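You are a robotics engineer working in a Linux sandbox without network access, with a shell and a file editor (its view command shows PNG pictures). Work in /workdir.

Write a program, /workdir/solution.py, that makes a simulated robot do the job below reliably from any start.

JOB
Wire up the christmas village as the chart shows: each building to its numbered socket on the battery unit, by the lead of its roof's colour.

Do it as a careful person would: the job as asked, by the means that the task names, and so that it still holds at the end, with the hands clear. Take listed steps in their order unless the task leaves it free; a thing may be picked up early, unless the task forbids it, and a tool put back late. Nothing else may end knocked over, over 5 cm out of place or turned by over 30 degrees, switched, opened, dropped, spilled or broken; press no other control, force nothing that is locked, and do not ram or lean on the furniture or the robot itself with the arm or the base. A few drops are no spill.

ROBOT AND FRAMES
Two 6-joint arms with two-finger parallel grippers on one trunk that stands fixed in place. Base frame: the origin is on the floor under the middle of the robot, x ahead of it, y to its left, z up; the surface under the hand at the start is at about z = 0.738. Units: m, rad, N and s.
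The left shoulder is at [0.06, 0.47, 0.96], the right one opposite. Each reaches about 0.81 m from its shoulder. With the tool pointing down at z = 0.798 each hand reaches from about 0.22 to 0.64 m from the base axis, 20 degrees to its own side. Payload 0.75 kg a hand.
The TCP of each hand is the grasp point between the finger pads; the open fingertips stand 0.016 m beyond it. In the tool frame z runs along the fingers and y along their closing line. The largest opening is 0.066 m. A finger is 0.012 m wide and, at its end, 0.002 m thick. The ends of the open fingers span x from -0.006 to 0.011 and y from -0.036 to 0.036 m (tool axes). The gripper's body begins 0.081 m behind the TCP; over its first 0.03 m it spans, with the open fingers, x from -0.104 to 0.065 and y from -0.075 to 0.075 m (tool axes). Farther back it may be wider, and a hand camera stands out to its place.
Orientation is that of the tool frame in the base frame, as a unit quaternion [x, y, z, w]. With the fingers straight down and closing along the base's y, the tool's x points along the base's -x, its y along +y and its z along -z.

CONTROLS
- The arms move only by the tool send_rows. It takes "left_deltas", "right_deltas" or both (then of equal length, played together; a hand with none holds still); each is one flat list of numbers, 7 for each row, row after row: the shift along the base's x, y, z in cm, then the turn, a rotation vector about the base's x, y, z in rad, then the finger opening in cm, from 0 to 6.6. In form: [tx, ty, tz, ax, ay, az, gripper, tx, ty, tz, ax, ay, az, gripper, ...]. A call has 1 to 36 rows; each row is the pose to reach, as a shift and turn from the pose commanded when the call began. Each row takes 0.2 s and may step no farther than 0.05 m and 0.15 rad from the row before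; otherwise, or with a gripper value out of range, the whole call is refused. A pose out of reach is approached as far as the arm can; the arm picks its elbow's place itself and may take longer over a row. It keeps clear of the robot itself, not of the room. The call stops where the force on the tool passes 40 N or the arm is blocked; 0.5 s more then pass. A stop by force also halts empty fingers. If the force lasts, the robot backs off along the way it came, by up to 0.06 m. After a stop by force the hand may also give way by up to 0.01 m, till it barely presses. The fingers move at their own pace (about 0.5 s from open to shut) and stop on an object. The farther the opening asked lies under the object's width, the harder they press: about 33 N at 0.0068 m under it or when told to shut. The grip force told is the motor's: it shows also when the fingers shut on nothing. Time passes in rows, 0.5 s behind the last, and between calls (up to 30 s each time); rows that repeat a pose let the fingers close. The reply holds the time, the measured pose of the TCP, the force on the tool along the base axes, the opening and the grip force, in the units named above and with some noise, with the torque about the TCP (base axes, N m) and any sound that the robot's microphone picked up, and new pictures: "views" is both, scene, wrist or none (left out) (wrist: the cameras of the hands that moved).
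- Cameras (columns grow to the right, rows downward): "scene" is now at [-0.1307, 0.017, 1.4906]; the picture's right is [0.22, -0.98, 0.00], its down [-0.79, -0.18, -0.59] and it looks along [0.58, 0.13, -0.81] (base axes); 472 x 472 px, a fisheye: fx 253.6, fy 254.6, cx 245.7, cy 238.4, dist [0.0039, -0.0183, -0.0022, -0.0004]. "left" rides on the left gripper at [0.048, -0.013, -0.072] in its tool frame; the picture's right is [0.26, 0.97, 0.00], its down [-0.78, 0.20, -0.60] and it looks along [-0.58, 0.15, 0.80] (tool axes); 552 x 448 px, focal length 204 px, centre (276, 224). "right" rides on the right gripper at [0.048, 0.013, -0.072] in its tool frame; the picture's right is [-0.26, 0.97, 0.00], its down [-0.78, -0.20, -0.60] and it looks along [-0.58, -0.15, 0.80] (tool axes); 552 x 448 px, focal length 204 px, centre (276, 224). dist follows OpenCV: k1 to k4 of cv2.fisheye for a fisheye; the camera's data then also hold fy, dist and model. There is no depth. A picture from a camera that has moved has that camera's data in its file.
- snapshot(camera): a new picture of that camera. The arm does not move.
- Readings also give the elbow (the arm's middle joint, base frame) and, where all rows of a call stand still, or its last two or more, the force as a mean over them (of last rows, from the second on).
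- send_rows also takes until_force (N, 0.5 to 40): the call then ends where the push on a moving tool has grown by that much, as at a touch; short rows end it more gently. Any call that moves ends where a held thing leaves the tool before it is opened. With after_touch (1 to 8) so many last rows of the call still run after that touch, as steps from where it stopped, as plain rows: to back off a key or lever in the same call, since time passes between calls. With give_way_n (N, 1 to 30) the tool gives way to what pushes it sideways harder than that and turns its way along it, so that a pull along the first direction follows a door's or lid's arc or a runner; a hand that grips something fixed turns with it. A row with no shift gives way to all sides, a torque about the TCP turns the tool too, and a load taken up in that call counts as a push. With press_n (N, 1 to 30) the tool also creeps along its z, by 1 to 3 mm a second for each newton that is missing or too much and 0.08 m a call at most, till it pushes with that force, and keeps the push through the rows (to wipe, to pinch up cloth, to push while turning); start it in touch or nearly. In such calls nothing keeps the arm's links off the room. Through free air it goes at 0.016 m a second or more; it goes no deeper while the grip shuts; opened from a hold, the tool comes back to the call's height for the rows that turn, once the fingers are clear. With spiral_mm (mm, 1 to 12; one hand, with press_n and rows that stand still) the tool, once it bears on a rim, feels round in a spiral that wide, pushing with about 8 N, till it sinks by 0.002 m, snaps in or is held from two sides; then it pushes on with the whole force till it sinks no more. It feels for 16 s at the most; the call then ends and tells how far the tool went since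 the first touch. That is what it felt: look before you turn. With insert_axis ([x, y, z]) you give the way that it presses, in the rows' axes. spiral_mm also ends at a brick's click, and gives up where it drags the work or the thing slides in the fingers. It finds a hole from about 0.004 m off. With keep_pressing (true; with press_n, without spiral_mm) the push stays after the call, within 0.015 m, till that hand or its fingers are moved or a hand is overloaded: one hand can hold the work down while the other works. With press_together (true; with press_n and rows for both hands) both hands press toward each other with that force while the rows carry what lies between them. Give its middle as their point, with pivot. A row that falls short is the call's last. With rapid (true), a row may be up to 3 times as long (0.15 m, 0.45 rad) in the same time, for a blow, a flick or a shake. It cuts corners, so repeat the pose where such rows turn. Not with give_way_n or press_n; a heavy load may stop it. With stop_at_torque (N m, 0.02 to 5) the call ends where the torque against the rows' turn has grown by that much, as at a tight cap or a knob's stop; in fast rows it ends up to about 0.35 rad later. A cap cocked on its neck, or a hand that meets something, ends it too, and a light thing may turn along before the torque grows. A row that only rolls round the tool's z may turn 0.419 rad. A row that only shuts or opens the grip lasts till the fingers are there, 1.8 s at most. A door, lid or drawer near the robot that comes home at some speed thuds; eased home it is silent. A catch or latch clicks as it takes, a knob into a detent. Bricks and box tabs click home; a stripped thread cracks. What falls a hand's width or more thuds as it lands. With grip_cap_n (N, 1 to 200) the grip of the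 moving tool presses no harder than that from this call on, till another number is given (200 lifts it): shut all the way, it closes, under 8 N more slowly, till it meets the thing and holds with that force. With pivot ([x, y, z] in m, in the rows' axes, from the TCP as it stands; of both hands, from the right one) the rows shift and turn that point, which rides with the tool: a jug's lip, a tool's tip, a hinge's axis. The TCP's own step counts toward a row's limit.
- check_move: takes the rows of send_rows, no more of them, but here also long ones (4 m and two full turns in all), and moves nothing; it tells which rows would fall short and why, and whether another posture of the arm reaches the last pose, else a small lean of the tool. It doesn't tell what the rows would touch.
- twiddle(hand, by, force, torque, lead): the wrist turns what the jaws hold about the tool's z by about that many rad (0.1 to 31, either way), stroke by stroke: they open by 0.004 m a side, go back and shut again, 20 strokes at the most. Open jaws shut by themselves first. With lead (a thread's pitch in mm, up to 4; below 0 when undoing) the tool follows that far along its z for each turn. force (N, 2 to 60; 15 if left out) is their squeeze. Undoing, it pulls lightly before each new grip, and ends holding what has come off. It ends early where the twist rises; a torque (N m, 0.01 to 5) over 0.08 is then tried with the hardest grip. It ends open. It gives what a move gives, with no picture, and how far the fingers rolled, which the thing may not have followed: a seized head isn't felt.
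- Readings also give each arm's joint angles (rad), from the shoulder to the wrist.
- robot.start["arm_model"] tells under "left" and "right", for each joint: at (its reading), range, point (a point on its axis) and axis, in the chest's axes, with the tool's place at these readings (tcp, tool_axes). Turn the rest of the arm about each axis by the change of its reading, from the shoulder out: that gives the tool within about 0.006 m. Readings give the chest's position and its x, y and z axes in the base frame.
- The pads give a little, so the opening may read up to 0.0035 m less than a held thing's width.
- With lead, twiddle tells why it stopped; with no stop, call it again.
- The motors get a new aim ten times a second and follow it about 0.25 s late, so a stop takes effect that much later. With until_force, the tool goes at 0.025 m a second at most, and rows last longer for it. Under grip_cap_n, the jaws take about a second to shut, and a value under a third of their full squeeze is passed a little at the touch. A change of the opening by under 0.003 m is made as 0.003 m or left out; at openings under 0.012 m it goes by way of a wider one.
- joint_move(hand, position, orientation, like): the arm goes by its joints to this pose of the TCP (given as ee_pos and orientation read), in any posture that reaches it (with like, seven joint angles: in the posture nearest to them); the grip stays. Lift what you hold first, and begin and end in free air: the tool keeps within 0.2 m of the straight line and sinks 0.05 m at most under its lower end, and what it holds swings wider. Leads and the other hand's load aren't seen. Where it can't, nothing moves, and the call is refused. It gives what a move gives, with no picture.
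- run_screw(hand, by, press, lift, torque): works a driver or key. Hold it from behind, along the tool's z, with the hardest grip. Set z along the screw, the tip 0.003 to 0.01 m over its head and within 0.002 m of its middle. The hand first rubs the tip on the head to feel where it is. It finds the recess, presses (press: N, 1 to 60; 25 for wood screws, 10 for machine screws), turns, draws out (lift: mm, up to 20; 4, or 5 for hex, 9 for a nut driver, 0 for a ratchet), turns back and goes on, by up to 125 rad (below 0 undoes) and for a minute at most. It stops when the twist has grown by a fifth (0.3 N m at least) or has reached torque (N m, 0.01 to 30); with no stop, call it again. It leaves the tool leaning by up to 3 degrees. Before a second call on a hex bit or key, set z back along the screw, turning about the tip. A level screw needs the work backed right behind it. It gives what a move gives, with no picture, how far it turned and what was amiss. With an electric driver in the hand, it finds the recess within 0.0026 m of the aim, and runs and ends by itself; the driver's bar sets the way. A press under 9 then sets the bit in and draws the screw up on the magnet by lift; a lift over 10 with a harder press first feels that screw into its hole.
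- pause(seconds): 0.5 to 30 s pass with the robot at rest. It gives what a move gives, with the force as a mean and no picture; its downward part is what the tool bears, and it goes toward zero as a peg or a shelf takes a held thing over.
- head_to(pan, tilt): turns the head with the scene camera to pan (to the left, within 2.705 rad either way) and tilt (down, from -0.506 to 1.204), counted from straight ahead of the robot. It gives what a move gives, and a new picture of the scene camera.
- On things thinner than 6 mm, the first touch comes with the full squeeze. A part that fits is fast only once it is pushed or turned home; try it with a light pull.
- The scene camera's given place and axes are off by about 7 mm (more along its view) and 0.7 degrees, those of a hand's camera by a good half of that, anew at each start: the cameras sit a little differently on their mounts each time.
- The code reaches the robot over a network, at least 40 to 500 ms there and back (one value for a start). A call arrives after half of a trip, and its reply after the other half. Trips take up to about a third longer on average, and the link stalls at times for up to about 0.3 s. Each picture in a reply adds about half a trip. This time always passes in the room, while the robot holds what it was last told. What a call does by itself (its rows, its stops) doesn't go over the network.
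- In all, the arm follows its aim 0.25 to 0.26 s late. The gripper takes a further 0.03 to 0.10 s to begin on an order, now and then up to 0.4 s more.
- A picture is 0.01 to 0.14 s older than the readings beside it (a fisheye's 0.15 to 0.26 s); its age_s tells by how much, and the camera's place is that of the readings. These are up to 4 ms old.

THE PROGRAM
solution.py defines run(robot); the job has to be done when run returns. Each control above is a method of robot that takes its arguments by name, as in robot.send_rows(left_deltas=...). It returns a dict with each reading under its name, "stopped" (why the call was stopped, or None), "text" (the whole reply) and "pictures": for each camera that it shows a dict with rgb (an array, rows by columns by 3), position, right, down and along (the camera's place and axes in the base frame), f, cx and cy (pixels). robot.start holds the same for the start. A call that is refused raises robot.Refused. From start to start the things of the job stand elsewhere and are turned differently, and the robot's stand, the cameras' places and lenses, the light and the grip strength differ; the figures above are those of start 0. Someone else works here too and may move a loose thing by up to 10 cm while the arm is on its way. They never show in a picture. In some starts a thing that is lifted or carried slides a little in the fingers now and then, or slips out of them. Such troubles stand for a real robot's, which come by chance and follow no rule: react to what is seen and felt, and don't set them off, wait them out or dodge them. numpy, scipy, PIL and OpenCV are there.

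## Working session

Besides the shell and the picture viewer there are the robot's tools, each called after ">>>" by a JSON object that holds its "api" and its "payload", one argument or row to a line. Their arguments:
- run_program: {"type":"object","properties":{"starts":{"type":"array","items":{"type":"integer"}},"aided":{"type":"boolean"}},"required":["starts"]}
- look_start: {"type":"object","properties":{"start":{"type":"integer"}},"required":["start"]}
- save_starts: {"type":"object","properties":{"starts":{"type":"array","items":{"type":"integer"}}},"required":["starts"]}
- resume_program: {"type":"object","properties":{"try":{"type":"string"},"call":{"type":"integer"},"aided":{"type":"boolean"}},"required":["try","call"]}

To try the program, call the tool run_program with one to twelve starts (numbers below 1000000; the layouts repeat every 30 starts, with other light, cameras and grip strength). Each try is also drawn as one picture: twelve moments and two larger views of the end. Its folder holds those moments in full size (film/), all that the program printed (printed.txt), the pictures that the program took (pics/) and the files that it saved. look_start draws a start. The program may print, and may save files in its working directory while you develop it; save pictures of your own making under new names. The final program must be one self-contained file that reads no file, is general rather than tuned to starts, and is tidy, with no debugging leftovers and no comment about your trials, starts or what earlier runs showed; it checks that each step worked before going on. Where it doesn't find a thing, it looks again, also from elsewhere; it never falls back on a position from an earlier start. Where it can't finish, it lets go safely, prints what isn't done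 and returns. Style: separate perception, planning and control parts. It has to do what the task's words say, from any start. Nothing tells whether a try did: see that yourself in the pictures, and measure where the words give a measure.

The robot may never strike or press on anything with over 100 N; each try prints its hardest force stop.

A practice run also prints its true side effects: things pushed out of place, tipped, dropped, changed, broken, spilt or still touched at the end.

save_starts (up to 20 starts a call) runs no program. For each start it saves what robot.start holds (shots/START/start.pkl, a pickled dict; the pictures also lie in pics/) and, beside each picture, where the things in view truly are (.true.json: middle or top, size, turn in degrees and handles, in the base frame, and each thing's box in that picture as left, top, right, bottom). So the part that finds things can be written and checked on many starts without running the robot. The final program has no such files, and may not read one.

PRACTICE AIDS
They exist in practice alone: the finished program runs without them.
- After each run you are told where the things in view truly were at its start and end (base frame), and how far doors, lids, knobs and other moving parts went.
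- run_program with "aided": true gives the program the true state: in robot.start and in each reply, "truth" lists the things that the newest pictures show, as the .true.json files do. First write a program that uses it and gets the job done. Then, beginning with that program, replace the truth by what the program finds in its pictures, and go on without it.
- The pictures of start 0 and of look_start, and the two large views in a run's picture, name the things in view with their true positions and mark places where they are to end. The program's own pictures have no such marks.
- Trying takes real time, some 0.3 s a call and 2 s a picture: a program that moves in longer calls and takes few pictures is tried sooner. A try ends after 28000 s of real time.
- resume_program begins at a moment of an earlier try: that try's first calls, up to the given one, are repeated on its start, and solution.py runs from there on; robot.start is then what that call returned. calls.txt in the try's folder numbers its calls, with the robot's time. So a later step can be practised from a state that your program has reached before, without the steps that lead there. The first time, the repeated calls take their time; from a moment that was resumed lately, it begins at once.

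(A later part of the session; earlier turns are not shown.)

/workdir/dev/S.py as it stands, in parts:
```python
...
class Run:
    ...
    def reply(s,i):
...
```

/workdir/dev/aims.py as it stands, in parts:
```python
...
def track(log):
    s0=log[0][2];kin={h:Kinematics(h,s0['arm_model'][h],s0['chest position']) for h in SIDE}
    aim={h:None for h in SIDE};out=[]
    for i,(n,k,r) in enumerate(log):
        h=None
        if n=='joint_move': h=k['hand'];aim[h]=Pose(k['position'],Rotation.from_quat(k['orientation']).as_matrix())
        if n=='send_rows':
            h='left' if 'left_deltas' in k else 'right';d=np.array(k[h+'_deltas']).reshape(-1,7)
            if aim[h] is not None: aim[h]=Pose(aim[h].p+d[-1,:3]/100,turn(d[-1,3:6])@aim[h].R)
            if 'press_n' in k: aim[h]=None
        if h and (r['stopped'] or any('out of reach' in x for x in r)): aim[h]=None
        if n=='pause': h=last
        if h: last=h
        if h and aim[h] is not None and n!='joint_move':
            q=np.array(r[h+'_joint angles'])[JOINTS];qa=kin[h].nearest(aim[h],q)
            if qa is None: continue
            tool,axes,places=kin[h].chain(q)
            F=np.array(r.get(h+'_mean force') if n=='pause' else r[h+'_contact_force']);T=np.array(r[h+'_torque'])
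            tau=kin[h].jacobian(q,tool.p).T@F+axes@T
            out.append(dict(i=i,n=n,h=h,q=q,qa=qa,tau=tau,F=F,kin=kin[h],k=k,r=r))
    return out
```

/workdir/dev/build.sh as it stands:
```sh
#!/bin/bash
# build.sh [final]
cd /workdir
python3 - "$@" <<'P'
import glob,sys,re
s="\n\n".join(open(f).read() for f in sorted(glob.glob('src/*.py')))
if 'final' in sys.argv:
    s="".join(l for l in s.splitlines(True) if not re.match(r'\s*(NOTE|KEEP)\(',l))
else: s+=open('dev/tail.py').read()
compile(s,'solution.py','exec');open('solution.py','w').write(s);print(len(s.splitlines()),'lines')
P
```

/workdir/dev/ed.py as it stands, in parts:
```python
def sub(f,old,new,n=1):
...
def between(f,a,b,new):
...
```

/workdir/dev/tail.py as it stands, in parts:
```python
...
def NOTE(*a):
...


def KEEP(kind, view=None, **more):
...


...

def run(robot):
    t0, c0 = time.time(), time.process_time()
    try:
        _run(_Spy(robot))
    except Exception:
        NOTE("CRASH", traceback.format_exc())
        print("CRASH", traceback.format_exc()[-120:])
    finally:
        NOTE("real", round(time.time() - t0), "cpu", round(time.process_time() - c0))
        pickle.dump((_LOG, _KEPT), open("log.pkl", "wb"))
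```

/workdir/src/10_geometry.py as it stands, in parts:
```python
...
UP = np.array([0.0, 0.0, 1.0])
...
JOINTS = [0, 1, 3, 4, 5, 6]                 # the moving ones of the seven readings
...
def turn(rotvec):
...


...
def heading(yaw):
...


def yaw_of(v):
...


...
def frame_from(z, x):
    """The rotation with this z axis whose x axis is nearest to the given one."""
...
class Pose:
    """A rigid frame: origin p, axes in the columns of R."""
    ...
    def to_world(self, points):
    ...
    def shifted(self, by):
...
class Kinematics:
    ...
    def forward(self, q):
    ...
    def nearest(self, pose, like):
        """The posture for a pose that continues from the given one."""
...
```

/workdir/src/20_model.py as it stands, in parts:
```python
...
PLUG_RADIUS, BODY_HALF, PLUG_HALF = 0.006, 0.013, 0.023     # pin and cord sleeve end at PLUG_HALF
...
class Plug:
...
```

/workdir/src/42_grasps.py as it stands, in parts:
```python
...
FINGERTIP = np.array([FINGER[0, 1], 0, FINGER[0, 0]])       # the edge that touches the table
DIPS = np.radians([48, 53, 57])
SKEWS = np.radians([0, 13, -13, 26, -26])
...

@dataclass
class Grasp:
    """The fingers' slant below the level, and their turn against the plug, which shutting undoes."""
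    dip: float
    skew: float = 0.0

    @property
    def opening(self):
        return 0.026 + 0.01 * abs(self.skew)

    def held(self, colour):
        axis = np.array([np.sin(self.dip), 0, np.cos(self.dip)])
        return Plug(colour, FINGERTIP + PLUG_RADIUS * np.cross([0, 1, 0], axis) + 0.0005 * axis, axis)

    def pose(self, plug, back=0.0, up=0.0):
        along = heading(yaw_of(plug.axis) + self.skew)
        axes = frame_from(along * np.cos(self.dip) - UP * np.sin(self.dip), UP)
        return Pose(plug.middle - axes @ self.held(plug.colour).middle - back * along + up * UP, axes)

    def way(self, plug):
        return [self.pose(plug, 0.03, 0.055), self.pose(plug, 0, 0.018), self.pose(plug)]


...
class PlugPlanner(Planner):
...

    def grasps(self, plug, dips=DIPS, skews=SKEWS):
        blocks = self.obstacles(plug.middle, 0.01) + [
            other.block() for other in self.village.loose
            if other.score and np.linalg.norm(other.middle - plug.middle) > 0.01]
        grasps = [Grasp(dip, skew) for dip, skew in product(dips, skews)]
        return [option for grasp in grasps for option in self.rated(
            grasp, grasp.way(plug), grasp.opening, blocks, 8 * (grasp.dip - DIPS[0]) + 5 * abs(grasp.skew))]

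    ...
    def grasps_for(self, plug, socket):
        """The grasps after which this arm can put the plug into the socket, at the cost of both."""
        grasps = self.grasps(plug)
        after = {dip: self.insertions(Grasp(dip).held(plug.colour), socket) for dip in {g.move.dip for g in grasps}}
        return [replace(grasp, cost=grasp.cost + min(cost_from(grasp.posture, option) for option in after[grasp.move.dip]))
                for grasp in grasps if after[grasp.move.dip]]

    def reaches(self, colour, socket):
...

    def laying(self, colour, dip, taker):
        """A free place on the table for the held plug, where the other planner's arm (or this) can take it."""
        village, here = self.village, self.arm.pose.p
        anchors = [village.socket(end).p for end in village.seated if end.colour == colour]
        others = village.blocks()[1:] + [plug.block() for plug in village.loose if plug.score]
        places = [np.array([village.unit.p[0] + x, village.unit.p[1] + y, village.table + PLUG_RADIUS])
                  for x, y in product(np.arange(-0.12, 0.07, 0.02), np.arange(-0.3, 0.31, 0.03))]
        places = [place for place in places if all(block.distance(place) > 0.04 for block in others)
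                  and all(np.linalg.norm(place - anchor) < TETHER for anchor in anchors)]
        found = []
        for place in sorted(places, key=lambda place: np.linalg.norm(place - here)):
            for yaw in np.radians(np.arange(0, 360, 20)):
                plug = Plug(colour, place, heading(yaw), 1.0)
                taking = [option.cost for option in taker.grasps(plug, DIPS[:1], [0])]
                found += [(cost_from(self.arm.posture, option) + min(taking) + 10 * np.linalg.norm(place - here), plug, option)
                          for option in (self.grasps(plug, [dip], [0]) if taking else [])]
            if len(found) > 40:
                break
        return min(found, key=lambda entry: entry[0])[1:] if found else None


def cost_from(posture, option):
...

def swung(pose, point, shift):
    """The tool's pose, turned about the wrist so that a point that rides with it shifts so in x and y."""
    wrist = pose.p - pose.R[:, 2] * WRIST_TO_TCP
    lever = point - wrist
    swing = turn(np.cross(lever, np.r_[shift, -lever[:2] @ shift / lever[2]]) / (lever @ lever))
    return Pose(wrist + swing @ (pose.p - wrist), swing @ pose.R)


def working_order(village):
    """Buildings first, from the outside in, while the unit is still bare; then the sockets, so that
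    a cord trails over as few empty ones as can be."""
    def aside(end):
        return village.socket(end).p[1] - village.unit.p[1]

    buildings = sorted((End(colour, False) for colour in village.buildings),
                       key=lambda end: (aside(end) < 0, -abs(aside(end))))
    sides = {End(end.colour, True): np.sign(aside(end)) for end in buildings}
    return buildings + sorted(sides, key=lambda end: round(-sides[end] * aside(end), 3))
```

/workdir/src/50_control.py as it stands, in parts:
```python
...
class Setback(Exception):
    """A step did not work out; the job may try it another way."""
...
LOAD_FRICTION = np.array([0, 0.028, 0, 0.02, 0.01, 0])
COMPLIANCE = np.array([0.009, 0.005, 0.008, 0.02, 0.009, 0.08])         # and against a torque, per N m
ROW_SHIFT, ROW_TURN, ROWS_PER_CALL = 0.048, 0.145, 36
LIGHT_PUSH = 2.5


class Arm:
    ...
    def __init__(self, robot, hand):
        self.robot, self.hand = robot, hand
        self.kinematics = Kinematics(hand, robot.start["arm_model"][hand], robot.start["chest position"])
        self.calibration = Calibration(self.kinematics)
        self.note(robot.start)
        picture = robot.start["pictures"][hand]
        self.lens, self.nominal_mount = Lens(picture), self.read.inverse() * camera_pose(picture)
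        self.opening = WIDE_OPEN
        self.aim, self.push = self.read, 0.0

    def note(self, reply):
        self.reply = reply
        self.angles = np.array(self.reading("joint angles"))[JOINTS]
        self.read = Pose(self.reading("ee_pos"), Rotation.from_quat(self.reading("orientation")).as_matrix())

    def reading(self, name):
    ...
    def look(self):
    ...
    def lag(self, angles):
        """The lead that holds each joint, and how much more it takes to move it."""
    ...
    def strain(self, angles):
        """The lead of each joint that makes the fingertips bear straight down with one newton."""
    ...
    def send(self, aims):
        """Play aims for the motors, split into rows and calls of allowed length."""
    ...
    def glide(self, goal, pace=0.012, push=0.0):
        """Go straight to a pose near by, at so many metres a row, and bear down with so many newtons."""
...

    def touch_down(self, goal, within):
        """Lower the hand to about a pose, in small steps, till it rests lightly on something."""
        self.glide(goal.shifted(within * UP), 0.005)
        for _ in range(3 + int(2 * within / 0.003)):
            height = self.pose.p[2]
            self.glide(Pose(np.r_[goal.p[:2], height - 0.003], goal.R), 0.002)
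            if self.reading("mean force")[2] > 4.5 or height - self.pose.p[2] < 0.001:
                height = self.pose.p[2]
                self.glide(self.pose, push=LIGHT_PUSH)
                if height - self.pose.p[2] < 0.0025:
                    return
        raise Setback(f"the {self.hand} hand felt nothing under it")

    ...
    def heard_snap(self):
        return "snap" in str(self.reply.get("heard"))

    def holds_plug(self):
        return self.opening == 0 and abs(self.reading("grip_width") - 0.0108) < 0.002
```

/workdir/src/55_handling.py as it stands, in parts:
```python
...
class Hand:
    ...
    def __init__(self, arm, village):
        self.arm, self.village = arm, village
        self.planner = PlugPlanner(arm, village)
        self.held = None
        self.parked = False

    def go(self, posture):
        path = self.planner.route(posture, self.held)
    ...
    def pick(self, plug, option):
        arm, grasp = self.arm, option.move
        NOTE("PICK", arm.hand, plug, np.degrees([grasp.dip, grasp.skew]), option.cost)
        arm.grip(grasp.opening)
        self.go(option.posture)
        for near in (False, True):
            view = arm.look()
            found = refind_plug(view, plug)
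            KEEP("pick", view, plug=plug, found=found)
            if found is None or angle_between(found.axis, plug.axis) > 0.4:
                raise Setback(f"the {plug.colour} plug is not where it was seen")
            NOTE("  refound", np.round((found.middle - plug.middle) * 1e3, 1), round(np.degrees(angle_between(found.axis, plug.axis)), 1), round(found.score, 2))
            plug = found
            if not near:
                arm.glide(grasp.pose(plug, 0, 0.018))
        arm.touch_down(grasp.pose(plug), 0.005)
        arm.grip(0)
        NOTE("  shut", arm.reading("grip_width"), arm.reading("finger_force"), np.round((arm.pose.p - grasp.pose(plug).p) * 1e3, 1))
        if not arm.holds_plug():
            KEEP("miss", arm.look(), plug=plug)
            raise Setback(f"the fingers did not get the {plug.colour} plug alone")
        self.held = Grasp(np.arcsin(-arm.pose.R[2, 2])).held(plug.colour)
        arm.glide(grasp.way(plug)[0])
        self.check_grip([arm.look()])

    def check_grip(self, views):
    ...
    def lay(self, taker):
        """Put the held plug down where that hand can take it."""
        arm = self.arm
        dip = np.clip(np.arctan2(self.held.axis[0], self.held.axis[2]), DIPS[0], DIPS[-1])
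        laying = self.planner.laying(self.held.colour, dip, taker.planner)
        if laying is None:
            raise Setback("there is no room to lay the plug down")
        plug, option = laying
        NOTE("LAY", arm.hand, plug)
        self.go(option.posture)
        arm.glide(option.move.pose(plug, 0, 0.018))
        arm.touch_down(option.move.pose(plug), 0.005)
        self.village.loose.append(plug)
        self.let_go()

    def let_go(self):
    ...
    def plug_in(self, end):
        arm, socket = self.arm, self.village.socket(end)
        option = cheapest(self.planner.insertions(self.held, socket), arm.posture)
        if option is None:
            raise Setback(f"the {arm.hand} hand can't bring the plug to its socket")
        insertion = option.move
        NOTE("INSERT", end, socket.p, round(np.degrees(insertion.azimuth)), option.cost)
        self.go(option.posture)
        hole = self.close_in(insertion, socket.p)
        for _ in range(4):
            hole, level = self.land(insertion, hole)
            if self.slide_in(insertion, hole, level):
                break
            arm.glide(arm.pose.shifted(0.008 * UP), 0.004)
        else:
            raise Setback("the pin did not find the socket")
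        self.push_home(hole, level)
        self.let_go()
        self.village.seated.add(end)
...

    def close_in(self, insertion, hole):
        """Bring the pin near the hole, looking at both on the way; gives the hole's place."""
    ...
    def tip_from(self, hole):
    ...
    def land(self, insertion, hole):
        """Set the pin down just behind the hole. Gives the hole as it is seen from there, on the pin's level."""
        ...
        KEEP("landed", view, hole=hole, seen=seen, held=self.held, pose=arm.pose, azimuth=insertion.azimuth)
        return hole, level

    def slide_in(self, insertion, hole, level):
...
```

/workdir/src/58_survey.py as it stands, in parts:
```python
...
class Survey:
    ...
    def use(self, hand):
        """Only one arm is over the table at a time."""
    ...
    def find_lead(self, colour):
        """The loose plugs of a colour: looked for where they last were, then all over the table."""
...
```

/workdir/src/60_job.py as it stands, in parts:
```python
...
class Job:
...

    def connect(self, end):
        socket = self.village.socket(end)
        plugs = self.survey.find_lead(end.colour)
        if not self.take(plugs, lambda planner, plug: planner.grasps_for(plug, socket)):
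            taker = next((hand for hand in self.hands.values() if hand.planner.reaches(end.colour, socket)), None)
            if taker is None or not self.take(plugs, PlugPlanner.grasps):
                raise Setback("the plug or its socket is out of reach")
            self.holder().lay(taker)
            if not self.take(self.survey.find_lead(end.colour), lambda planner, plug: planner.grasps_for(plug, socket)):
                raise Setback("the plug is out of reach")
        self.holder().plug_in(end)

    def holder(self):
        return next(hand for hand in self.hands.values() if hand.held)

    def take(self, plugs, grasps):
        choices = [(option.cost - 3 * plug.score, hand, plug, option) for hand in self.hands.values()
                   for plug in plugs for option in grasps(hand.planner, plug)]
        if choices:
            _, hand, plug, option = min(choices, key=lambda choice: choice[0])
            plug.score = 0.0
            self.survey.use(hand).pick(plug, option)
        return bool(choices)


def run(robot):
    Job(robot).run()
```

```bash
cd /workdir && cat dev/ed.py && cat > dev/e.py <<'E'
from ed import *
f='50_control'
sub(f,"COMPLIANCE = np.array([0.009, 0.005, 0.008, 0.02, 0.009, 0.08])         #","COMPLIANCE = np.array([0.009, 0.0042, 0.0044, 0.013, 0.02, 0.09])       #")
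sub(f,"LIGHT_PUSH = 2.5\n","")
sub(f,"""                height = self.pose.p[2]
                self.glide(self.pose, push=LIGHT_PUSH)
                if height - self.pose.p[2] < 0.0025:""","""                height = self.pose.p[2]
                give = -self.kinematics.jacobian(self.angles, self.read.p)[2] @ self.strain(self.angles)
                self.glide(self.pose, push=0.0055 / give)
                if height - self.pose.p[2] < 0.0023:""")
f='42_grasps'
between(f,"@dataclass\nclass Grasp:","    def way(self, plug):",'''@dataclass
class Grasp:
    """The fingers' slant below the level, and their turn against the plug, which shutting undoes."""
    dip: float
    skew: float = 0.0
    sense: int = 1                          # -1 if they come from the pin's side

    @property
    def opening(self):
        return 0.026 + 0.01 * abs(self.skew)

    def held(self, colour):
        axis = np.array([np.sin(self.dip), 0, np.cos(self.dip)])
        return Plug(colour, FINGERTIP + PLUG_RADIUS * np.cross([0, 1, 0], axis) + 0.0005 * axis, self.sense * axis)

    def pose(self, plug, back=0.0, up=0.0):
        along = self.sense * heading(yaw_of(plug.axis) + self.skew)
        axes = frame_from(along * np.cos(self.dip) - UP * np.sin(self.dip), UP)
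        return Pose(plug.middle - axes @ self.held(plug.colour).middle - back * along + up * UP, axes)

''')
sub(f,'''@dataclass
class Insertion:''','''PLUGGING_GRASPS = [Grasp(dip, skew) for dip, skew in product(DIPS, SKEWS)]
MOVING_GRASPS = [Grasp(*kind) for kind in product(np.radians([48, 66, 84]), SKEWS, (1, -1))]


@dataclass
class Insertion:''')
sub(f,"def grasps(self, plug, dips=DIPS, skews=SKEWS):","def grasps(self, plug, grasps):")
sub(f,"        grasps = [Grasp(dip, skew) for dip, skew in product(dips, skews)]\n","")
sub(f,"8 * (grasp.dip - DIPS[0]) + 5 * abs(grasp.skew))]","5 * abs(grasp.skew))]")
sub(f,"grasps = self.grasps(plug)\n","grasps = self.grasps(plug, PLUGGING_GRASPS)\n")
sub(f,"""cost=grasp.cost + min(cost_from(grasp.posture, option) for option in after[grasp.move.dip]))""","""cost=grasp.cost + 8 * (grasp.move.dip - DIPS[0])
                        + min(cost_from(grasp.posture, option) for option in after[grasp.move.dip]))""")
sub(f,"def laying(self, colour, dip, taker):","def laying(self, colour, grasp, taker):")
sub(f,"taker.grasps(plug, DIPS[:1], [0])","taker.grasps(plug, PLUGGING_GRASPS[:1])")
sub(f,"self.grasps(plug, [dip], [0])","self.grasps(plug, [grasp])")
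between(f,"def swung(","def working_order","")
f='55_handling'
sub(f,"""        self.held = None
        self.parked = False

    def go""","""        self.grasp = self.held = None
        self.parked = False

    def go""")
sub(f,"""        self.held = Grasp(np.arcsin(-arm.pose.R[2, 2])).held(plug.colour)
""","""        self.grasp = Grasp(np.arctan2(-arm.pose.R[2, 2], arm.pose.R[2, 0]), 0, grasp.sense)
        self.held = self.grasp.held(plug.colour)
""")
sub(f,"""        dip = np.clip(np.arctan2(self.held.axis[0], self.held.axis[2]), DIPS[0], DIPS[-1])
        laying = self.planner.laying(self.held.colour, dip, taker.planner)""","""        laying = self.planner.laying(self.held.colour, self.grasp, taker.planner)""")
between(f,"        hole = self.close_in(insertion, socket.p)","        self.let_go()\n        self.village.seated",'''        hole = self.land(insertion, self.close_in(insertion, socket.p))
        for ahead in (-0.0005, -0.0025, 0.002, -0.0005):
            if self.enter(insertion, hole + ahead * heading(insertion.azimuth)):
                break
            arm.glide(arm.pose.shifted(0.008 * UP), 0.004)
            self.check_grip([arm.look()])
        else:
            raise Setback("the pin did not find the socket")
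        self.push_home(hole, insertion)
''')
s=open('/workdir/src/55_handling.py').read()
s=s[:s.index("        return hole, level\n")]+'''        return np.r_[hole[:2], level]

    def enter(self, insertion, hole):
        """Set the pin on the hole and work it in; tells whether it has gone in."""
        arm, trace = self.arm, []
        off = lambda: np.round(self.tip_from(hole) @ turn(UP * insertion.azimuth) * 1e3, 1).tolist() + [arm.reading("mean force")[2]]
        for up in (0.006, 0.004, 0.0028, 0.002, 0.002):
            arm.glide(insertion.pose(self.held, hole, 0, up), 0.002)
            if up < 0.003 and np.hypot(*self.tip_from(hole)[:2]) < 0.0007:
                break
        trace.append(off())
        arm.glide(insertion.pose(self.held, hole, 0, -0.0015), 0.0015)
        trace.append(off())
        variant = int(_RNG.integers(4))
        push, radius, side, flips = [(6, 0.002, 0, 0), (4, 0, 1.5, 1), (5, 0, 3, 0), (3, 0.0025, 0, 1)][variant]
        pull = np.zeros(3)
        for k in range(4):
            aside = self.tip_from(hole) * [1, 1, 0]
            pull = np.clip(pull - 0.6 * aside * (k > 0), -0.004, 0.004)
            arm.glide(arm.pose.shifted(pull - aside), 0.002, push)
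            trace.append(off())
            if self.tip_from(hole)[2] > -0.0033:
                arm.stir(radius, side, flips, k)
                trace.append(off())
            if self.tip_from(hole)[2] < -0.0033:
                break
        NOTE("TRIAL", _json(variant=variant, ok=bool(self.tip_from(hole)[2] < -0.0033), tilt=_tilt(self), trace=trace))
        return self.tip_from(hole)[2] < -0.0033

    def push_home(self, hole, insertion):
        arm = self.arm
        for push in range(8, 30, 3):
            arm.glide(arm.pose, push=push)
            NOTE("  press", push, np.round(self.tip_from(hole) @ turn(UP * insertion.azimuth) * 1e3, 1), arm.reading("mean force"), _tilt(self))
            if arm.heard_snap() or self.tip_from(hole)[2] < -0.012:
                break
        snapped = arm.heard_snap()
        arm.glide(arm.pose, push=1)
        NOTE("  HOME", snapped, push, np.round(self.tip_from(hole) @ turn(UP * insertion.azimuth) * 1e3, 1), _tilt(self))
        KEEP("home", arm.look(), hole=hole, held=self.held, pose=arm.pose)
'''
open('/workdir/src/55_handling.py','w').write(s)
sub('50_control',"    def touch_down(self",'''    def stir(self, radius, side, flips, phase):
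        """Draw a shrinking circle with the aim, so that friction lets go."""
        base = self.kinematics.nearest(self.aim, self.angles)
        jacobian = self.kinematics.jacobian(self.angles, self.read.to_world(FINGERTIP))
        friction, before, aims = self.lag(self.angles)[1], base, []
        held = friction * np.sign(np.round(self.push * self.strain(self.angles) / 0.004))
        for step, share in enumerate([0.6, 1, 1, 1, 1, 1, 1, 0.8, 0.6, 0.3]):
            way = share * heading(phase + step * np.pi / 3)
            angles = self.kinematics.nearest(self.aim.shifted(radius * way), base) + COMPLIANCE * (side * way @ jacobian)
            aims.append(self.kinematics.forward(angles + flips * (0.8 * friction * np.sign(angles - before) - held)))
            before = angles
        self.send(aims + [self.aim] * 3)

    def touch_down(self''')
sub('50_control','''        self.reply = reply
''','''        self.reply = reply
        self.snaps += "snap" in str(reply.get("heard"))
''')
sub('50_control','''        self.note(robot.start)
''','''        self.snaps = 0
        self.note(robot.start)
''')
sub('50_control','''"snap" in str(self.reply.get("heard"))

''','''self.snaps > 0

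''')
sub('55_handling',"        insertion = option.move\n","        insertion, arm.snaps = option.move, 0\n")
f='60_job'
between(f,"    def connect(self, end):","def run(robot)",'''    def connect(self, end):
        socket = self.village.socket(end)
        for _ in range(3):
            plugs = self.survey.find_lead(end.colour)
            hand = self.take(plugs, lambda planner, plug: planner.grasps_for(plug, socket))
            if hand:
                return hand.plug_in(end)
            takers = [hand for hand in self.hands.values() if hand.planner.reaches(end.colour, socket)]
            hand = takers and self.take(plugs, lambda planner, plug: planner.grasps(plug, MOVING_GRASPS))
            if not hand:
                break
            hand.lay(hand if hand in takers else takers[0])
        raise Setback("the plug or its socket is out of reach")

    def take(self, plugs, grasps):
        """Pick up the handiest of these plugs; gives the hand that has it, or None if none can."""
        choices = [(option.cost - 3 * plug.score, hand, plug, option) for hand in self.hands.values()
                   for plug in plugs for option in grasps(hand.planner, plug)]
        if not choices:
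            return None
        _, hand, plug, option = min(choices, key=lambda choice: choice[0])
        plug.score = 0.0
        self.survey.use(hand).pick(plug, option)
        return hand


''')
E
cd dev && python3 e.py && cat >> tail.py <<'E'


import json
_RNG = np.random.default_rng()


def _json(**k):
    return json.dumps(k)


def _tilt(hand):
    r = hand.arm.reply
    return [t["tilt"] for t in r.get("truth") or [] if hand.held and t["name"] == hand.held.colour + " plug" and np.linalg.norm(t["centre"] - hand.arm.pose.p) < .04]
E
./build.sh && grep -n "def between" -A8 ed.py | head -3; grep -n "def way\|def run\|def working" ../src/42_grasps.py ../src/60_job.py
```

```text
def sub(f,old,new,n=1):
    f='/workdir/'+f;s=open(f).read();assert s.count(old)>=1,(f,old);assert n!=1 or s.count(old)==1,('many',f,old);open(f,'w').write(s.replace(old,new))
def between(f,a,b,new):
    f='/workdir/'+f;s=open(f).read();i=s.index(a);j=s.index(b,i+1) if b else len(s);open(f,'w').write(s[:i]+new+s[j:])
1785 lines
3:def between(f,a,b,new):
4-    f='/workdir/'+f;s=open(f).read();i=s.index(a);j=s.index(b,i+1) if b else len(s);open(f,'w').write(s[:i]+new+s[j:])
../src/42_grasps.py:33:    def way(self, plug):
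../src/42_grasps.py:48:    def way(self, held, hole):
../src/42_grasps.py:146:def working_order(village):
../src/60_job.py:12:    def run(self):
../src/60_job.py:68:def run(robot):Traceback (most recent call last):
  File "/workdir/dev/e.py", line 3, in <module>
    sub(f,"COMPLIANCE = np.array([0.009, 0.005, 0.008, 0.02, 0.009, 0.08])         #","COMPLIANCE = np.array([0.009, 0.0042, 0.0044, 0.013, 0.02, 0.09])       #")
    ~~~^^^^^^^^^^^^^^^^^^^^^^^^^^^^^^^^^^^^^^^^^^^^^^^^^^^^^^^^^^^^^^^^^^^^^^^^^^^^^^^^^^^^^^^^^^^^^^^^^^^^^^^^^^^^^^^^^^^^^^^^^^^^^^^^^^^^^^^^^^^^^^^^^^^^^^^^^^^
  File "/workdir/dev/ed.py", line 2, in sub
    f='/workdir/'+f;s=open(f).read();assert s.count(old)>=1,(f,old);assert n!=1 or s.count(old)==1,('many',f,old);open(f,'w').write(s.replace(old,new))
                      ~~~~^^^
FileNotFoundError: [Errno 2] No such file or directory: '/workdir/50_control'
```

```bash
cd /workdir/dev && sed -i "s#f='/workdir/'+f;#f='/workdir/'+(f if '.' in f else 'src/'+f+'.py');#" ed.py && python3 e.py && grep -c _tilt tail.py; cat >> tail.py <<'E'


import json
_RNG = np.random.default_rng()


def _json(**k):
    return json.dumps(k)


def _tilt(hand):
    r = hand.arm.reply
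    return [t["tilt"] for t in r.get("truth") or [] if hand.held and t["name"] == hand.held.colour + " plug" and np.linalg.norm(t["centre"] - hand.arm.pose.p) < .04]
E
./build.sh; python3 -m pyflakes ../solution.py 2>&1 | head
```

```text
0
1814 lines
python3.13: No module named pyflakes
```

>>> {"api": "run_program", "payload": {
  "starts": [30,31,33,35],
  "aided": true
}}

```text
start 30: the program ran to its end; ended at 2079 s after 1205 calls; force stops 0; side effects: none; picture: runs/022_start30/film.png
truly, at the start (base frame, m): red lead middle [0.354, 0.387, 0.745]; red plug middle [0.287, 0.242, 0.749], turned 162.0 degrees; red plug middle [0.323, 0.231, 0.749], turned 162.0 degrees; blue lead middle [0.303, 0.279, 0.746]; blue plug middle [0.289, 0.14, 0.749], turned 178.0 degrees; blue plug middle [0.328, 0.138, 0.749], turned 178.0 degrees; yellow lead middle [0.465, 0.38, 0.745]; yellow plug middle [0.438, 0.239, 0.749], turned 176.0 degrees; yellow plug middle [0.474, 0.236, 0.749], turned 176.0 degrees; green lead middle [0.317, -0.203, 0.745]; green plug middle [0.246, -0.078, 0.749], turned 23.0 degrees; green plug middle [0.281, -0.064, 0.749], turned 23.0 degrees; orange lead middle [0.329, -0.306, 0.747]; orange plug middle [0.339, -0.164, 0.749], turned -15.0 degrees; orange plug middle [0.38, -0.17, 0.749], turned -5.0 degrees; purple lead middle [0.443, -0.313, 0.745]
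truly, at the end (base frame, m): red lead middle [0.476, 0.175, 0.809]; red plug middle [0.416, 0.077, 0.793], turned 90.0 degrees; red plug middle [0.593, 0.39, 0.775], turned 129.0 degrees; blue lead middle [0.497, 0.252, 0.791]; blue plug middle [0.405, 0.157, 0.793], turned -110.0 degrees; blue plug middle [0.569, 0.265, 0.775], turned 113.0 degrees; yellow lead middle [0.39, 0.121, 0.796]; yellow plug middle [0.488, 0.164, 0.775], turned 81.0 degrees; yellow plug middle [0.428, -0.001, 0.793], turned 68.0 degrees; green lead middle [0.439, -0.024, 0.795]; green plug middle [0.411, 0.117, 0.793], turned 50.0 degrees; green plug middle [0.537, -0.041, 0.775], turned 110.0 degrees; orange lead middle [0.445, -0.141, 0.775]; orange plug middle [0.434, -0.041, 0.794], turned 118.0 degrees; orange plug middle [0.539, -0.169, 0.775], turned 85.0 degrees; purple lead middle [0.44, -0.17, 0.778]
seated 12

start 31: the program ran to its end; ended at 1580 s after 908 calls; force stops 0; side effects: none; picture: runs/022_start31/film.png
truly, at the start (base frame, m): red lead middle [0.264, 0.224, 0.745]; red plug middle [0.221, 0.071, 0.749], turned 171.0 degrees; red plug middle [0.258, 0.065, 0.748], turned 171.0 degrees; blue lead middle [0.407, 0.24, 0.745]; blue plug middle [0.353, 0.122, 0.748], turned 138.0 degrees; blue plug middle [0.382, 0.096, 0.748], turned 138.0 degrees; yellow lead middle [0.46, 0.223, 0.745]; yellow plug middle [0.426, 0.083, 0.748], turned 173.0 degrees; yellow plug middle [0.462, 0.079, 0.748], turned 173.0 degrees; green lead middle [0.29, -0.464, 0.745]; green plug middle [0.234, -0.332, 0.748], turned 16.0 degrees; green plug middle [0.27, -0.321, 0.748], turned 16.0 degrees; orange lead middle [0.351, -0.429, 0.745]; orange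 plug middle [0.322, -0.288, 0.748], turned 4.0 degrees; orange plug middle [0.359, -0.286, 0.748], turned 1.0 degrees; purple lead middle [0.384, -0.487, 0.746]
truly, at the end (base frame, m): red lead middle [0.359, 0.268, 0.76]; red plug middle [0.221, 0.071, 0.749], turned 169.0 degrees; blue lead middle [0.431, 0.101, 0.786]; blue plug middle [0.369, -0.014, 0.792], turned 95.0 degrees; yellow lead middle [0.427, -0.04, 0.795]; yellow plug middle [0.519, -0.074, 0.775], turned 67.0 degrees; yellow plug middle [0.396, -0.172, 0.792], turned 63.0 degrees; green lead middle [0.43, -0.192, 0.807]; green plug middle [0.511, -0.206, 0.774], turned 90.0 degrees; orange lead middle [0.448, -0.328, 0.783]; orange plug middle [0.403, -0.211, 0.792], turned 104.0 degrees; orange plug middle [0.495, -0.333, 0.774], turned 76.0 degrees; purple lead middle [0.433, -0.336, 0.793]; purple plug middle [0.502, -0.495, 0.775], turned 116.0 degrees; purple plug middle [0.39, -0.132, 0.793], turned 95.0 degrees; model mill middle [0.541, -0.484, 0.807], turned -74.0 degrees
seated 11

start 33: the program ran to its end; ended at 1258 s after 799 calls; force stops 1, the hardest at 49 N; side effects: none; picture: runs/022_start33/film.png
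truly, at the start (base frame, m): red lead middle [0.317, 0.194, 0.739]; red plug middle [0.228, 0.064, 0.743], turned 150.0 degrees; red plug middle [0.259, 0.045, 0.743], turned 150.0 degrees; blue lead middle [0.355, 0.301, 0.739]; blue plug middle [0.341, 0.157, 0.743], turned -174.0 degrees; blue plug middle [0.388, 0.162, 0.743], turned 175.0 degrees; yellow lead middle [0.457, 0.257, 0.739]; yellow plug middle [0.435, 0.114, 0.743], turned 178.0 degrees; yellow plug middle [0.472, 0.113, 0.743], turned 178.0 degrees; green lead middle [0.234, -0.389, 0.739]; green plug middle [0.26, -0.247, 0.743], turned -18.0 degrees; green plug middle [0.296, -0.259, 0.743], turned -18.0 degrees; orange lead middle [0.329, -0.268, 0.739]; orange plug middle [0.242, -0.152, 0.743], turned 23.0 degrees; orange plug middle [0.277, -0.137, 0.743], turned 23.0 degrees; purple lead middle [0.449, -0.385, 0.739]
truly, at the end (base frame, m): red lead middle [0.487, 0.142, 0.789]; red plug middle [0.388, -0.038, 0.786], turned 144.0 degrees; blue lead middle [0.476, 0.166, 0.777]; blue plug middle [0.401, 0.041, 0.786], turned 83.0 degrees; blue plug middle [0.554, 0.14, 0.768], turned 91.0 degrees; yellow lead middle [0.43, 0.026, 0.802]; yellow plug middle [0.375, -0.117, 0.787], turned 40.0 degrees; yellow plug middle [0.51, 0.013, 0.769], turned 77.0 degrees; green lead middle [0.309, -0.125, 0.764]; green plug middle [0.394, 0.001, 0.787], turned 72.0 degrees; green plug middle [0.367, -0.267, 0.743], turned -94.0 degrees; orange lead middle [0.441, -0.288, 0.758]; orange plug middle [0.531, -0.272, 0.769], turned 86.0 degrees; orange plug middle [0.295, -0.143, 0.743], turned -140.0 degrees; purple lead middle [0.457, -0.273, 0.762]; purple plug middle [0.528, -0.422, 0.769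], turned 61.0 degrees
seated 10

start 35: the program ran to its end; ended at 1551 s after 933 calls; force stops 0; side effects: none; picture: runs/022_start35/film.png
truly, at the start (base frame, m): red lead middle [0.359, 0.335, 0.75]; red plug middle [0.294, 0.189, 0.753], turned 169.0 degrees; red plug middle [0.335, 0.177, 0.753], turned 164.0 degrees; blue lead middle [0.292, 0.226, 0.749]; blue plug middle [0.301, 0.083, 0.753], turned -170.0 degrees; blue plug middle [0.339, 0.09, 0.753], turned -170.0 degrees; yellow lead middle [0.449, 0.351, 0.749]; yellow plug middle [0.461, 0.208, 0.753], turned -168.0 degrees; yellow plug middle [0.498, 0.215, 0.753], turned -168.0 degrees; green lead middle [0.382, -0.359, 0.749]; green plug middle [0.333, -0.223, 0.753], turned 13.0 degrees; green plug middle [0.369, -0.216, 0.753], turned 13.0 degrees; orange lead middle [0.446, -0.34, 0.749]; orange plug middle [0.417, -0.2, 0.753], turned 3.0 degrees; orange plug middle [0.454, -0.196, 0.753], turned 3.0 degrees; purple lead middle [0.558, -0.335, 0.749]
truly, at the end (base frame, m): red lead middle [0.498, 0.192, 0.795]; red plug middle [0.467, 0.011, 0.796], turned 88.0 degrees; blue lead middle [0.502, 0.167, 0.787]; blue plug middle [0.489, 0.087, 0.801], turned 53.0 degrees; yellow lead middle [0.496, 0.108, 0.804]; yellow plug middle [0.447, -0.066, 0.797], turned 24.0 degrees; yellow plug middle [0.579, 0.101, 0.778], turned 101.0 degrees; green lead middle [0.531, -0.083, 0.803]; green plug middle [0.607, -0.069, 0.778], turned 106.0 degrees; orange lead middle [0.493, -0.169, 0.799]; orange plug middle [0.436, -0.106, 0.797], turned 93.0 degrees; orange plug middle [0.604, -0.21, 0.78], turned 85.0 degrees; purple lead middle [0.572, -0.218, 0.794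]; purple plug middle [0.636, -0.359, 0.778], turned 78.0 degrees; purple plug middle [0.457, -0.028, 0.796], turned 74.0 degrees; model bakery middle [0.6, 0.376, 0.802], turned -92.0 degrees
seated 12
```

```bash
cd /workdir; cat > dev/sum.py <<'E'
"""sum.py NNN [-t]: setbacks and insertion figures of a run"""
import glob,json,sys,re
import numpy as np
T=[]
for f in sorted(glob.glob(f'/workdir/runs/{sys.argv[1]}_*/notes.txt')):
    print('==',f.split('/')[3]);homes=[]
    for l in open(f):
        if re.search('SETBACK|TROUBLE|FAILED|CRASH|failed|LAY|MOVED|UNDONE',l): print('  ',re.sub(r' lead at the| the ',' ',l.strip())[:130 if 'LAY' not in l else 24])
        if 'TRIAL' in l: T.append(json.loads(l.split('TRIAL')[1]))
        if 'HOME' in l: w=l.split('HOME')[1].split();homes.append(w[1] if w[0]=='True' else f'NO@{l.split()[0][1:]}')
        if ' real ' in l: print('  ',l.strip(),'home:',' '.join(homes))
for v in sorted({t['variant'] for t in T}):
    S=[t for t in T if t['variant']==v]
    print('variant',v,len(S),'ok',sum(t['ok'] for t in S),'steps',[len(t['trace'])-2 for t in S][:30],'tilt',[max(t['tilt'],default=-1) for t in S][:30])
E
python3 dev/sum.py 022
```

```text
== 022_start30
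   [253 None] SETBACK blue  building pin did not find socket
   [254 485.4] LAY left Plu
   [500 None] SETBACK purple  building pin did not find socket
   [501 905.9] LAY right Pl
   [675 None] LAY left Plug
   [859 None] LAY right Plu
   [960 None] SETBACK purple  battery unit pin did not find socket
   [961 1668.8] LAY right P
   [1025 None] SETBACK yellow  battery unit plug or its socket is out of reach
   [1041 None] SETBACK yellow  battery unit yellow plug is not where it was seen
   [1064 None] LAY right Pl
   [1144 None] SETBACK yellow  battery unit plug or its socket is out of reach
   [1205 None] real 4041 cpu 83 home: 17 14 20 14 14 14 14 11 11 14 17 11
== 022_start31
   [351 None] SETBACK purple  building pin did not find socket
   [352 632.0] LAY right Pl
   [524 None] LAY left Plug
   [525 922.6] TROUBLE left hand out of reach, approached as far as arm can [1.0, -2.4, -2.2]
   [525 922.6] SETBACK blue  battery unit left arm did not arrive: left hand out of reach, approached as far as arm can
   [526 925.2] LAY left Plu
   [527 927.6] TROUBLE left hand out of reach, approached as far as arm can [-0.5, -0.3, 0.3]
   [527 927.6] RECOVERY FAILED left arm did not arrive: left hand out of reach, approached as far as arm can
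   [644 1125.6] TROUBLE left hand out of reach, approached as far as arm can [0.4, 1.0, 1.2]
   [644 1125.6] SETBACK red  battery unit left arm did not arrive: left hand out of reach, approached as far as arm can
   [657 1145.4] TROUBLE left hand out of reach, approached as far as arm can [-0.3, 1.3, 1.9]
   [657 1145.4] SETBACK red  battery unit left arm did not arrive: left hand out of reach, approached as far as arm can
   [671 None] SETBACK purple  battery unit purple plug is not where it was seen
   [683 None] SETBACK purple  battery unit purple plug is not where it was seen
   [827 1441.8] TROUBLE left hand out of reach, approached as far as arm can [-0.4, 2.6, 1.9]
   [827 1441.8] SETBACK red  battery unit left arm did not arrive: left hand out of reach, approached as far as arm can
   [840 1461.2] TROUBLE left hand out of reach, approached as far as arm can [-1.0, 1.9, 1.8]
   [840 1461.2] SETBACK red  battery unit left arm did not arrive: left hand out of reach, approached as far as arm can
   [908 None] real 2333 cpu 60 home: 14 20 11 23 11 14 11 14 8 20 14
== 022_start33
   [413 666.4] TROUBLE right hand out of reach, approached as far as arm can [-3.5, 1.3, 10.4]
   [413 666.4] SETBACK green  building right arm did not arrive: right hand out of reach, approached as far as arm can
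   [414 667.1] TROUBLE right hand out of reach, approached as far as arm can [-2.8, 1.5, 10.3]
   [414 667.1] RECOVERY FAILED right arm did not arrive: right hand out of reach, approached as far as arm can
   [429 688.2] TROUBLE stopped in row 1 (right hand): force on tool passed its limit at 49 N (the readings are from after stop); comm
   [429 688.2] SETBACK green  building right arm did not arrive: stopped in row 1 (right hand): force on tool passed its limit at 49 
   [488 780.6] TROUBLE right hand out of reach, approached as far as arm can [-0.5, -3.1, 1.4]
   [488 780.6] SETBACK orange  battery unit right arm did not arrive: right hand out of reach, approached as far as arm can
   [498 793.4] TROUBLE right hand out of reach, approached as far as arm can [0.8, -0.6, 0.3]
   [498 793.4] SETBACK orange  battery unit right arm did not arrive: right hand out of reach, approached as far as arm can
   [510 820.5] TROUBLE left hand out of reach, approached as far as arm can [0.8, -0.4, 0.7]
   [510 820.5] SETBACK red  battery unit left arm did not arrive: left hand out of reach, approached as far as arm can
   [530 None] LAY left Plug
   [762 1203.7] TROUBLE right hand out of reach, approached as far as arm can [0.5, 1.6, -2.2]
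   [762 1203.7] SETBACK green  building right arm did not arrive: right hand out of reach, approached as far as arm can
   [765 1206.8] TROUBLE right hand out of reach, approached as far as arm can [1.1, 1.9, -1.1]
   [765 1206.8] RECOVERY FAILED right arm did not arrive: right hand out of reach, approached as far as arm can
   [772 1217.2] TROUBLE right hand out of reach, approached as far as arm can [0.4, 1.0, 1.0]
   [772 1217.2] SETBACK green  building right arm did not arrive: right hand out of reach, approached as far as arm can
   [782 1233.1] TROUBLE right hand out of reach, approached as far as arm can [-1.6, -2.6, 1.0]
   [782 1233.1] SETBACK orange  battery unit right arm did not arrive: right hand out of reach, approached as far as arm can
   [792 1245.8] TROUBLE right hand out of reach, approached as far as arm can [0.6, 1.2, 0.6]
   [792 1245.8] SETBACK orange  battery unit right arm did not arrive: right hand out of reach, approached as far as arm can
   [799 None] real 1997 cpu 57 home: 17 14 11 14 14 11 8 NO@657 20 8
== 022_start35
   [550 None] SETBACK blue  battery unit pin did not find socket
   [551 931.4] LAY left Plu
   [933 None] real 2795 cpu 41 home: 26 23 23 14 14 14 NO@641 14 14 14 17 14
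variant 0 23 ok 20 steps [8, 3, 4, 4, 6, 1, 3, 3, 8, 2, 3, 4, 3, 2, 1, 1, 8, 4, 2, 1, 2, 3, 3] tilt [1, 4, 1, 5, 1, 1, 1, 2, 5, 4, 1, 2, 1, 1, 0, 2, 19, 30, 0, 1, 1, 0, 3]
variant 1 17 ok 4 steps [8, 8, 8, 8, 2, 8, 5, 8, 8, 8, 8, 8, 8, 1, 8, 8, 7] tilt [2, 14, 13, 1, 2, 3, 1, 3, 4, 2, 2, 5, 3, 1, 1, 6, 4]
variant 2 20 ok 17 steps [2, 8, 2, 4, 3, 1, 3, 6, 3, 3, 2, 3, 3, 6, 3, 8, 8, 4, 3, 3] tilt [1, 14, 0, 2, 3, 1, 0, 1, 1, 1, 1, 3, 10, 7, 1, 3, 9, 13, 0, 2]
variant 3 29 ok 4 steps [8, 8, 8, 8, 8, 8, 8, 8, 8, 2, 8, 8, 3, 1, 8, 8, 8, 8, 8, 8, 1, 8, 8, 8, 8, 8, 8, 8, 8] tilt [6, 2, 4, 3, 3, 4, 2, 4, 5, 1, 2, 3, 1, 1, 2, 2, 1, 3, 3, 13, 2, 2, 9, 10, 3, 9, 6, 3, 3]
```

View /workdir/runs/022_start30/film.png

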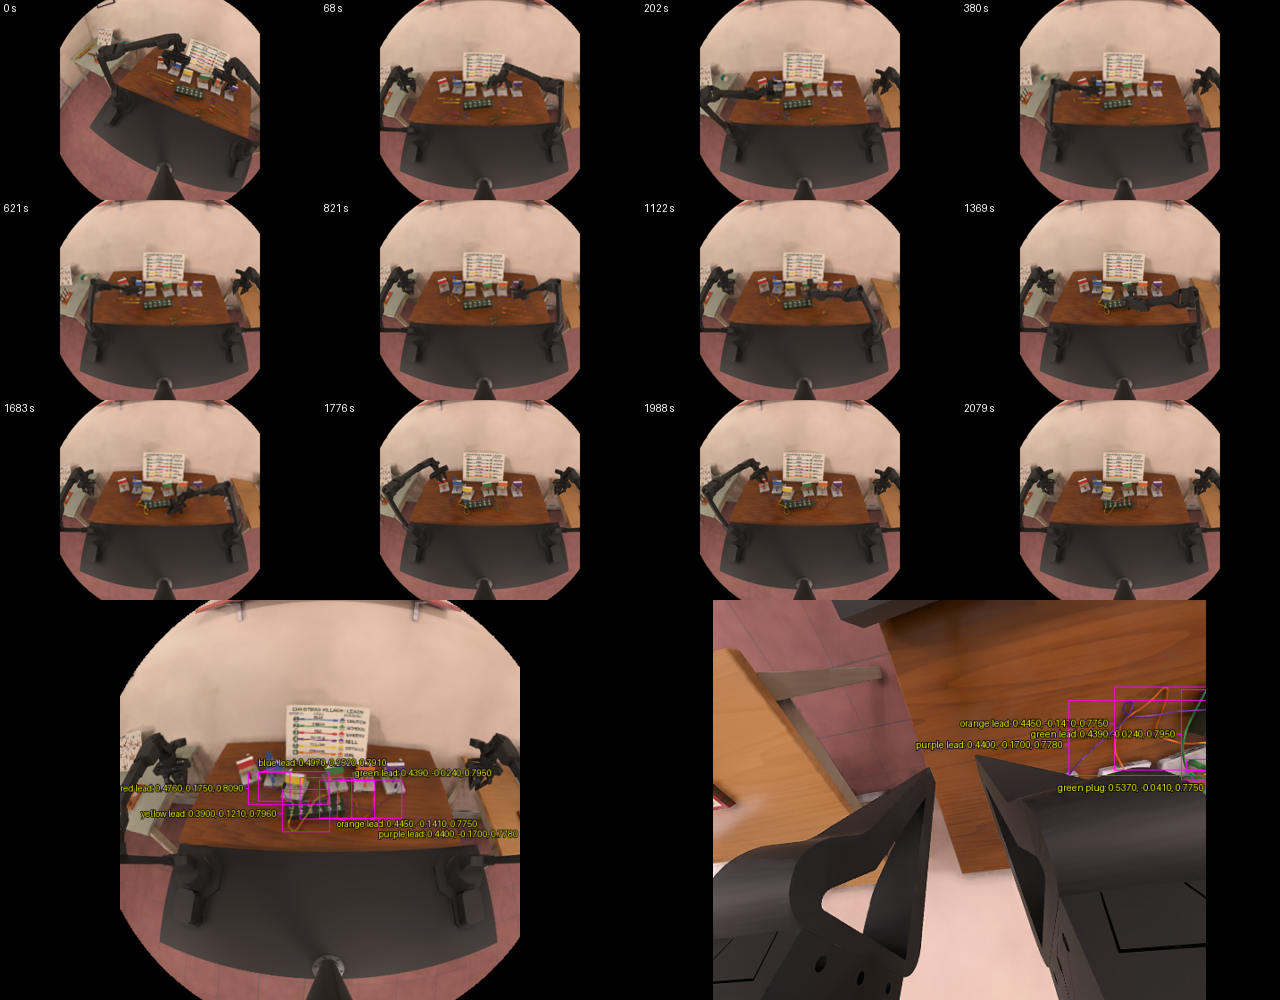

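```bash
cd /workdir && cat > dev/t.py <<'E'
from aims import *
for name in ('022_start31','022_start33','021_start6','021_start8'):
    R=Run(name)
    if name[-2:]=='31': print(R.kin['left'].limits.T, R.kin['left'].shoulder)
    for i,(n,k,r) in enumerate(R.log):
        key=[x for x in r if 'out of reach' in x]
        if not key: continue
        h='left' if 'left_deltas' in k else 'right'
        a0=Pose(*r['_aim'][h]);d=np.array(k[h+'_deltas']).reshape(-1,7);kin=R.kin[h]
        A=[Pose(a0.p+e[:3]/100,turn(e[3:6])@a0.R) for e in d]
        q=np.array(r[h+'_joint angles'])[JOINTS];q0=np.array(R.reply(i-1)[h+'_joint angles'])[JOINTS]
        print(name[-2:],i,h[0],len(d),str(r[key[0]])[:150]);print('    q0',q0,'q',q,'goal',kin.nearest(A[-1],q),'p',A[-1].p,'st',round(max(map(kin.stretch,A)),3))
E
cd dev && python3 t.py
```

```text
[[-3.05 -1.82  0.03 -3.05 -1.83 -3.05]
 [ 3.05  1.22  3.11  3.05  2.2   3.05]] [0.06 0.47 0.96]
31 525 l 4 row 1 (row 1: the arm would meet the robot's body; short by 0.006 m and 0.017 rad)
    q0 [ 1.12  0.48  2.02 -1.33  0.57 -1.12] q [ 1.15  0.47  2.04 -1.3   0.6  -1.09] goal [ 1.31  0.42  2.1  -1.16  0.78 -0.93] p [0.28 0.13 0.82] st 0.367
31 527 l 4 row 3 (row 3: the arm would meet the robot's body; short by 0.019 m and 0.052 rad)
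    q0 [ 1.15  0.36  2.04 -1.15  0.64 -1.26] q [ 1.23  0.39  2.07 -1.16  0.7  -1.09] goal [ 1.31  0.43  2.1  -1.17  0.78 -0.93] p [0.28 0.13 0.81] st 0.363
31 644 l 6 row 2 (row 2: the arm would meet the robot's body; short by 0.014 m and 0.0 rad)
    q0 [0.87 0.35 2.33 1.65 0.53 0.68] q [0.89 0.38 2.33 1.75 0.52 0.58] goal [0.94 0.49 2.21 1.8  0.52 0.58] p [0.23 0.08 0.78] st 0.323
31 657 l 6 row 2 (row 2: the arm would meet the robot's body; short by 0.004 m and 0.0 rad)
    q0 [0.87 0.34 2.31 1.61 0.54 0.74] q [0.89 0.41 2.27 1.68 0.53 0.67] goal [0.94 0.49 2.22 1.79 0.52 0.59] p [0.23 0.08 0.78] st 0.322
31 827 l 6 row 2 (row 2: the arm would meet the robot's body; short by 0.006 m and 0.0 rad)
    q0 [0.87 0.35 2.3  1.6  0.54 0.74] q [0.9  0.41 2.27 1.68 0.52 0.68] goal [0.94 0.48 2.22 1.81 0.52 0.58] p [0.23 0.08 0.78] st 0.322
31 840 l 6 row 3 (row 3: the arm would meet the robot's body; short by 0.013 m and 0.0 rad)
    q0 [0.86 0.34 2.31 1.61 0.54 0.73] q [0.9  0.41 2.27 1.71 0.52 0.65] goal [0.94 0.48 2.22 1.81 0.52 0.58] p [0.23 0.08 0.78] st 0.322
33 413 r 8 row 1 (row 1: the arm would meet the robot's body; short by 0.014 m and 0.017 rad)
    q0 [0.4  0.5  2.54 1.6  0.7  0.19] q [0.4  0.5  2.54 1.6  0.7  0.19] goal [0.26 0.24 2.58 1.27 0.73 0.5 ] p [ 0.25 -0.29  0.8 ] st 0.231
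33 414 r 9 row 1 (row 1: the arm would meet the robot's body; short by 0.007 m and 0.0 rad)
    q0 [0.4  0.5  2.54 1.6  0.7  0.19] q [0.4  0.5  2.54 1.6  0.7  0.19] goal [0.4  0.3  2.57 1.42 0.71 0.43] p [ 0.24 -0.26  0.79] st 0.232
33 488 r 32 row 31 (row 31: the arm would meet the robot's body; short by 0.009 m and 0.122 rad)
    q0 [0.66 0.2  1.86 0.29 1.08 0.64] q [ 1.28  0.71  1.51 -0.56  1.36 -0.52] goal [ 1.35  0.75  1.46 -0.65  1.41 -0.63] p [ 0.27 -0.08  0.81] st 0.49
33 498 r 5 row 4 (row 4: the arm would meet the robot's body; short by 0.006 m and 0.035 rad)
    q0 [ 1.24  0.63  1.36 -0.33  1.36 -0.63] q [ 1.31  0.73  1.42 -0.54  1.39 -0.63] goal [ 1.34  0.75  1.47 -0.65  1.41 -0.62] p [ 0.27 -0.09  0.81] st 0.504
33 510 l 32 row 28 (row 28: the arm would meet the robot's body; short by 0.007 m and 0.122 rad)
    q0 [0.85 0.32 1.65 0.11 0.98 0.58] q [ 1.27  0.54  1.79 -0.93  0.83 -0.83] goal [ 1.36  0.57  1.84 -1.15  0.8  -1.09] p [0.28 0.04 0.81] st 0.453
33 762 r 36 row 35 (row 35: the arm would meet the robot's body; short by 0.005 m and 0.052 rad)
    q0 [ 0.63  0.36  1.59 -0.12  1.43  0.82] q [ 1.04  0.32  2.41 -1.56  0.72 -0.33] goal [ 1.05  0.28  2.43 -1.6   0.66 -0.43] p [ 0.33 -0.24  0.82] st 0.463
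33 765 r 8 row 1 (row 1: the arm would meet the robot's body; short by 0.014 m and 0.017 rad)
    q0 [ 1.04  0.32  2.41 -1.57  0.71 -0.33] q [ 1.04  0.32  2.41 -1.57  0.71 -0.33] goal [ 1.17  0.06  2.42 -1.26  0.83 -0.61] p [ 0.31 -0.24  0.88] st 0.269
33 772 r 10 row 8 (row 8: the arm would meet the robot's body; short by 0.005 m and 0.087 rad)
    q0 [ 0.94  0.12  2.13 -0.44  0.77 -0.74] q [ 1.04  0.24  2.39 -1.33  0.66 -0.57] goal [ 1.07  0.29  2.48 -1.68  0.62 -0.5 ] p [ 0.32 -0.24  0.8 ] st 0.337
33 782 r 12 row 11 (row 11: the arm would meet the robot's body; short by 0.006 m and 0.052 rad)
    q0 [ 1.08  0.05  2.   -0.13  0.85 -0.8 ] q [ 1.32  0.64  1.61 -0.58  1.28 -0.66] goal [ 1.36  0.73  1.51 -0.67  1.36 -0.63] p [ 0.27 -0.09  0.81] st 0.479
33 792 r 5 row 4 (row 4: the arm would meet the robot's body; short by 0.005 m and 0.035 rad)
    q0 [ 1.24  0.62  1.38 -0.33  1.35 -0.61] q [ 1.32  0.7   1.47 -0.55  1.36 -0.62] goal [ 1.35  0.73  1.53 -0.67  1.36 -0.63] p [ 0.27 -0.09  0.81] st 0.5
t6 16 r 16 row 1 (row 1: the arm is stretched; short by 0.005 m and 0.017 rad)
    q0 [ 1.19  1.06  0.39 -0.34  1.76 -1.86] q [ 1.17  1.09  0.26 -0.31  1.84 -1.91] goal [ 0.65  0.5   1.18  0.5   1.32 -2.47] p [ 0.42 -0.08  0.99] st 0.601
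t8 61 l 16 row 1 (row 1: the arm is stretched; short by 0.016 m and 0.035 rad)
    q0 [ 1.24  1.06  0.35 -0.34  1.78 -2.15] q [ 1.24  1.07  0.31 -0.35  1.8  -2.15] goal [ 1.3   0.54  1.4  -0.98  0.95 -2.25] p [ 0.34 -0.04  0.95] st 0.602
```

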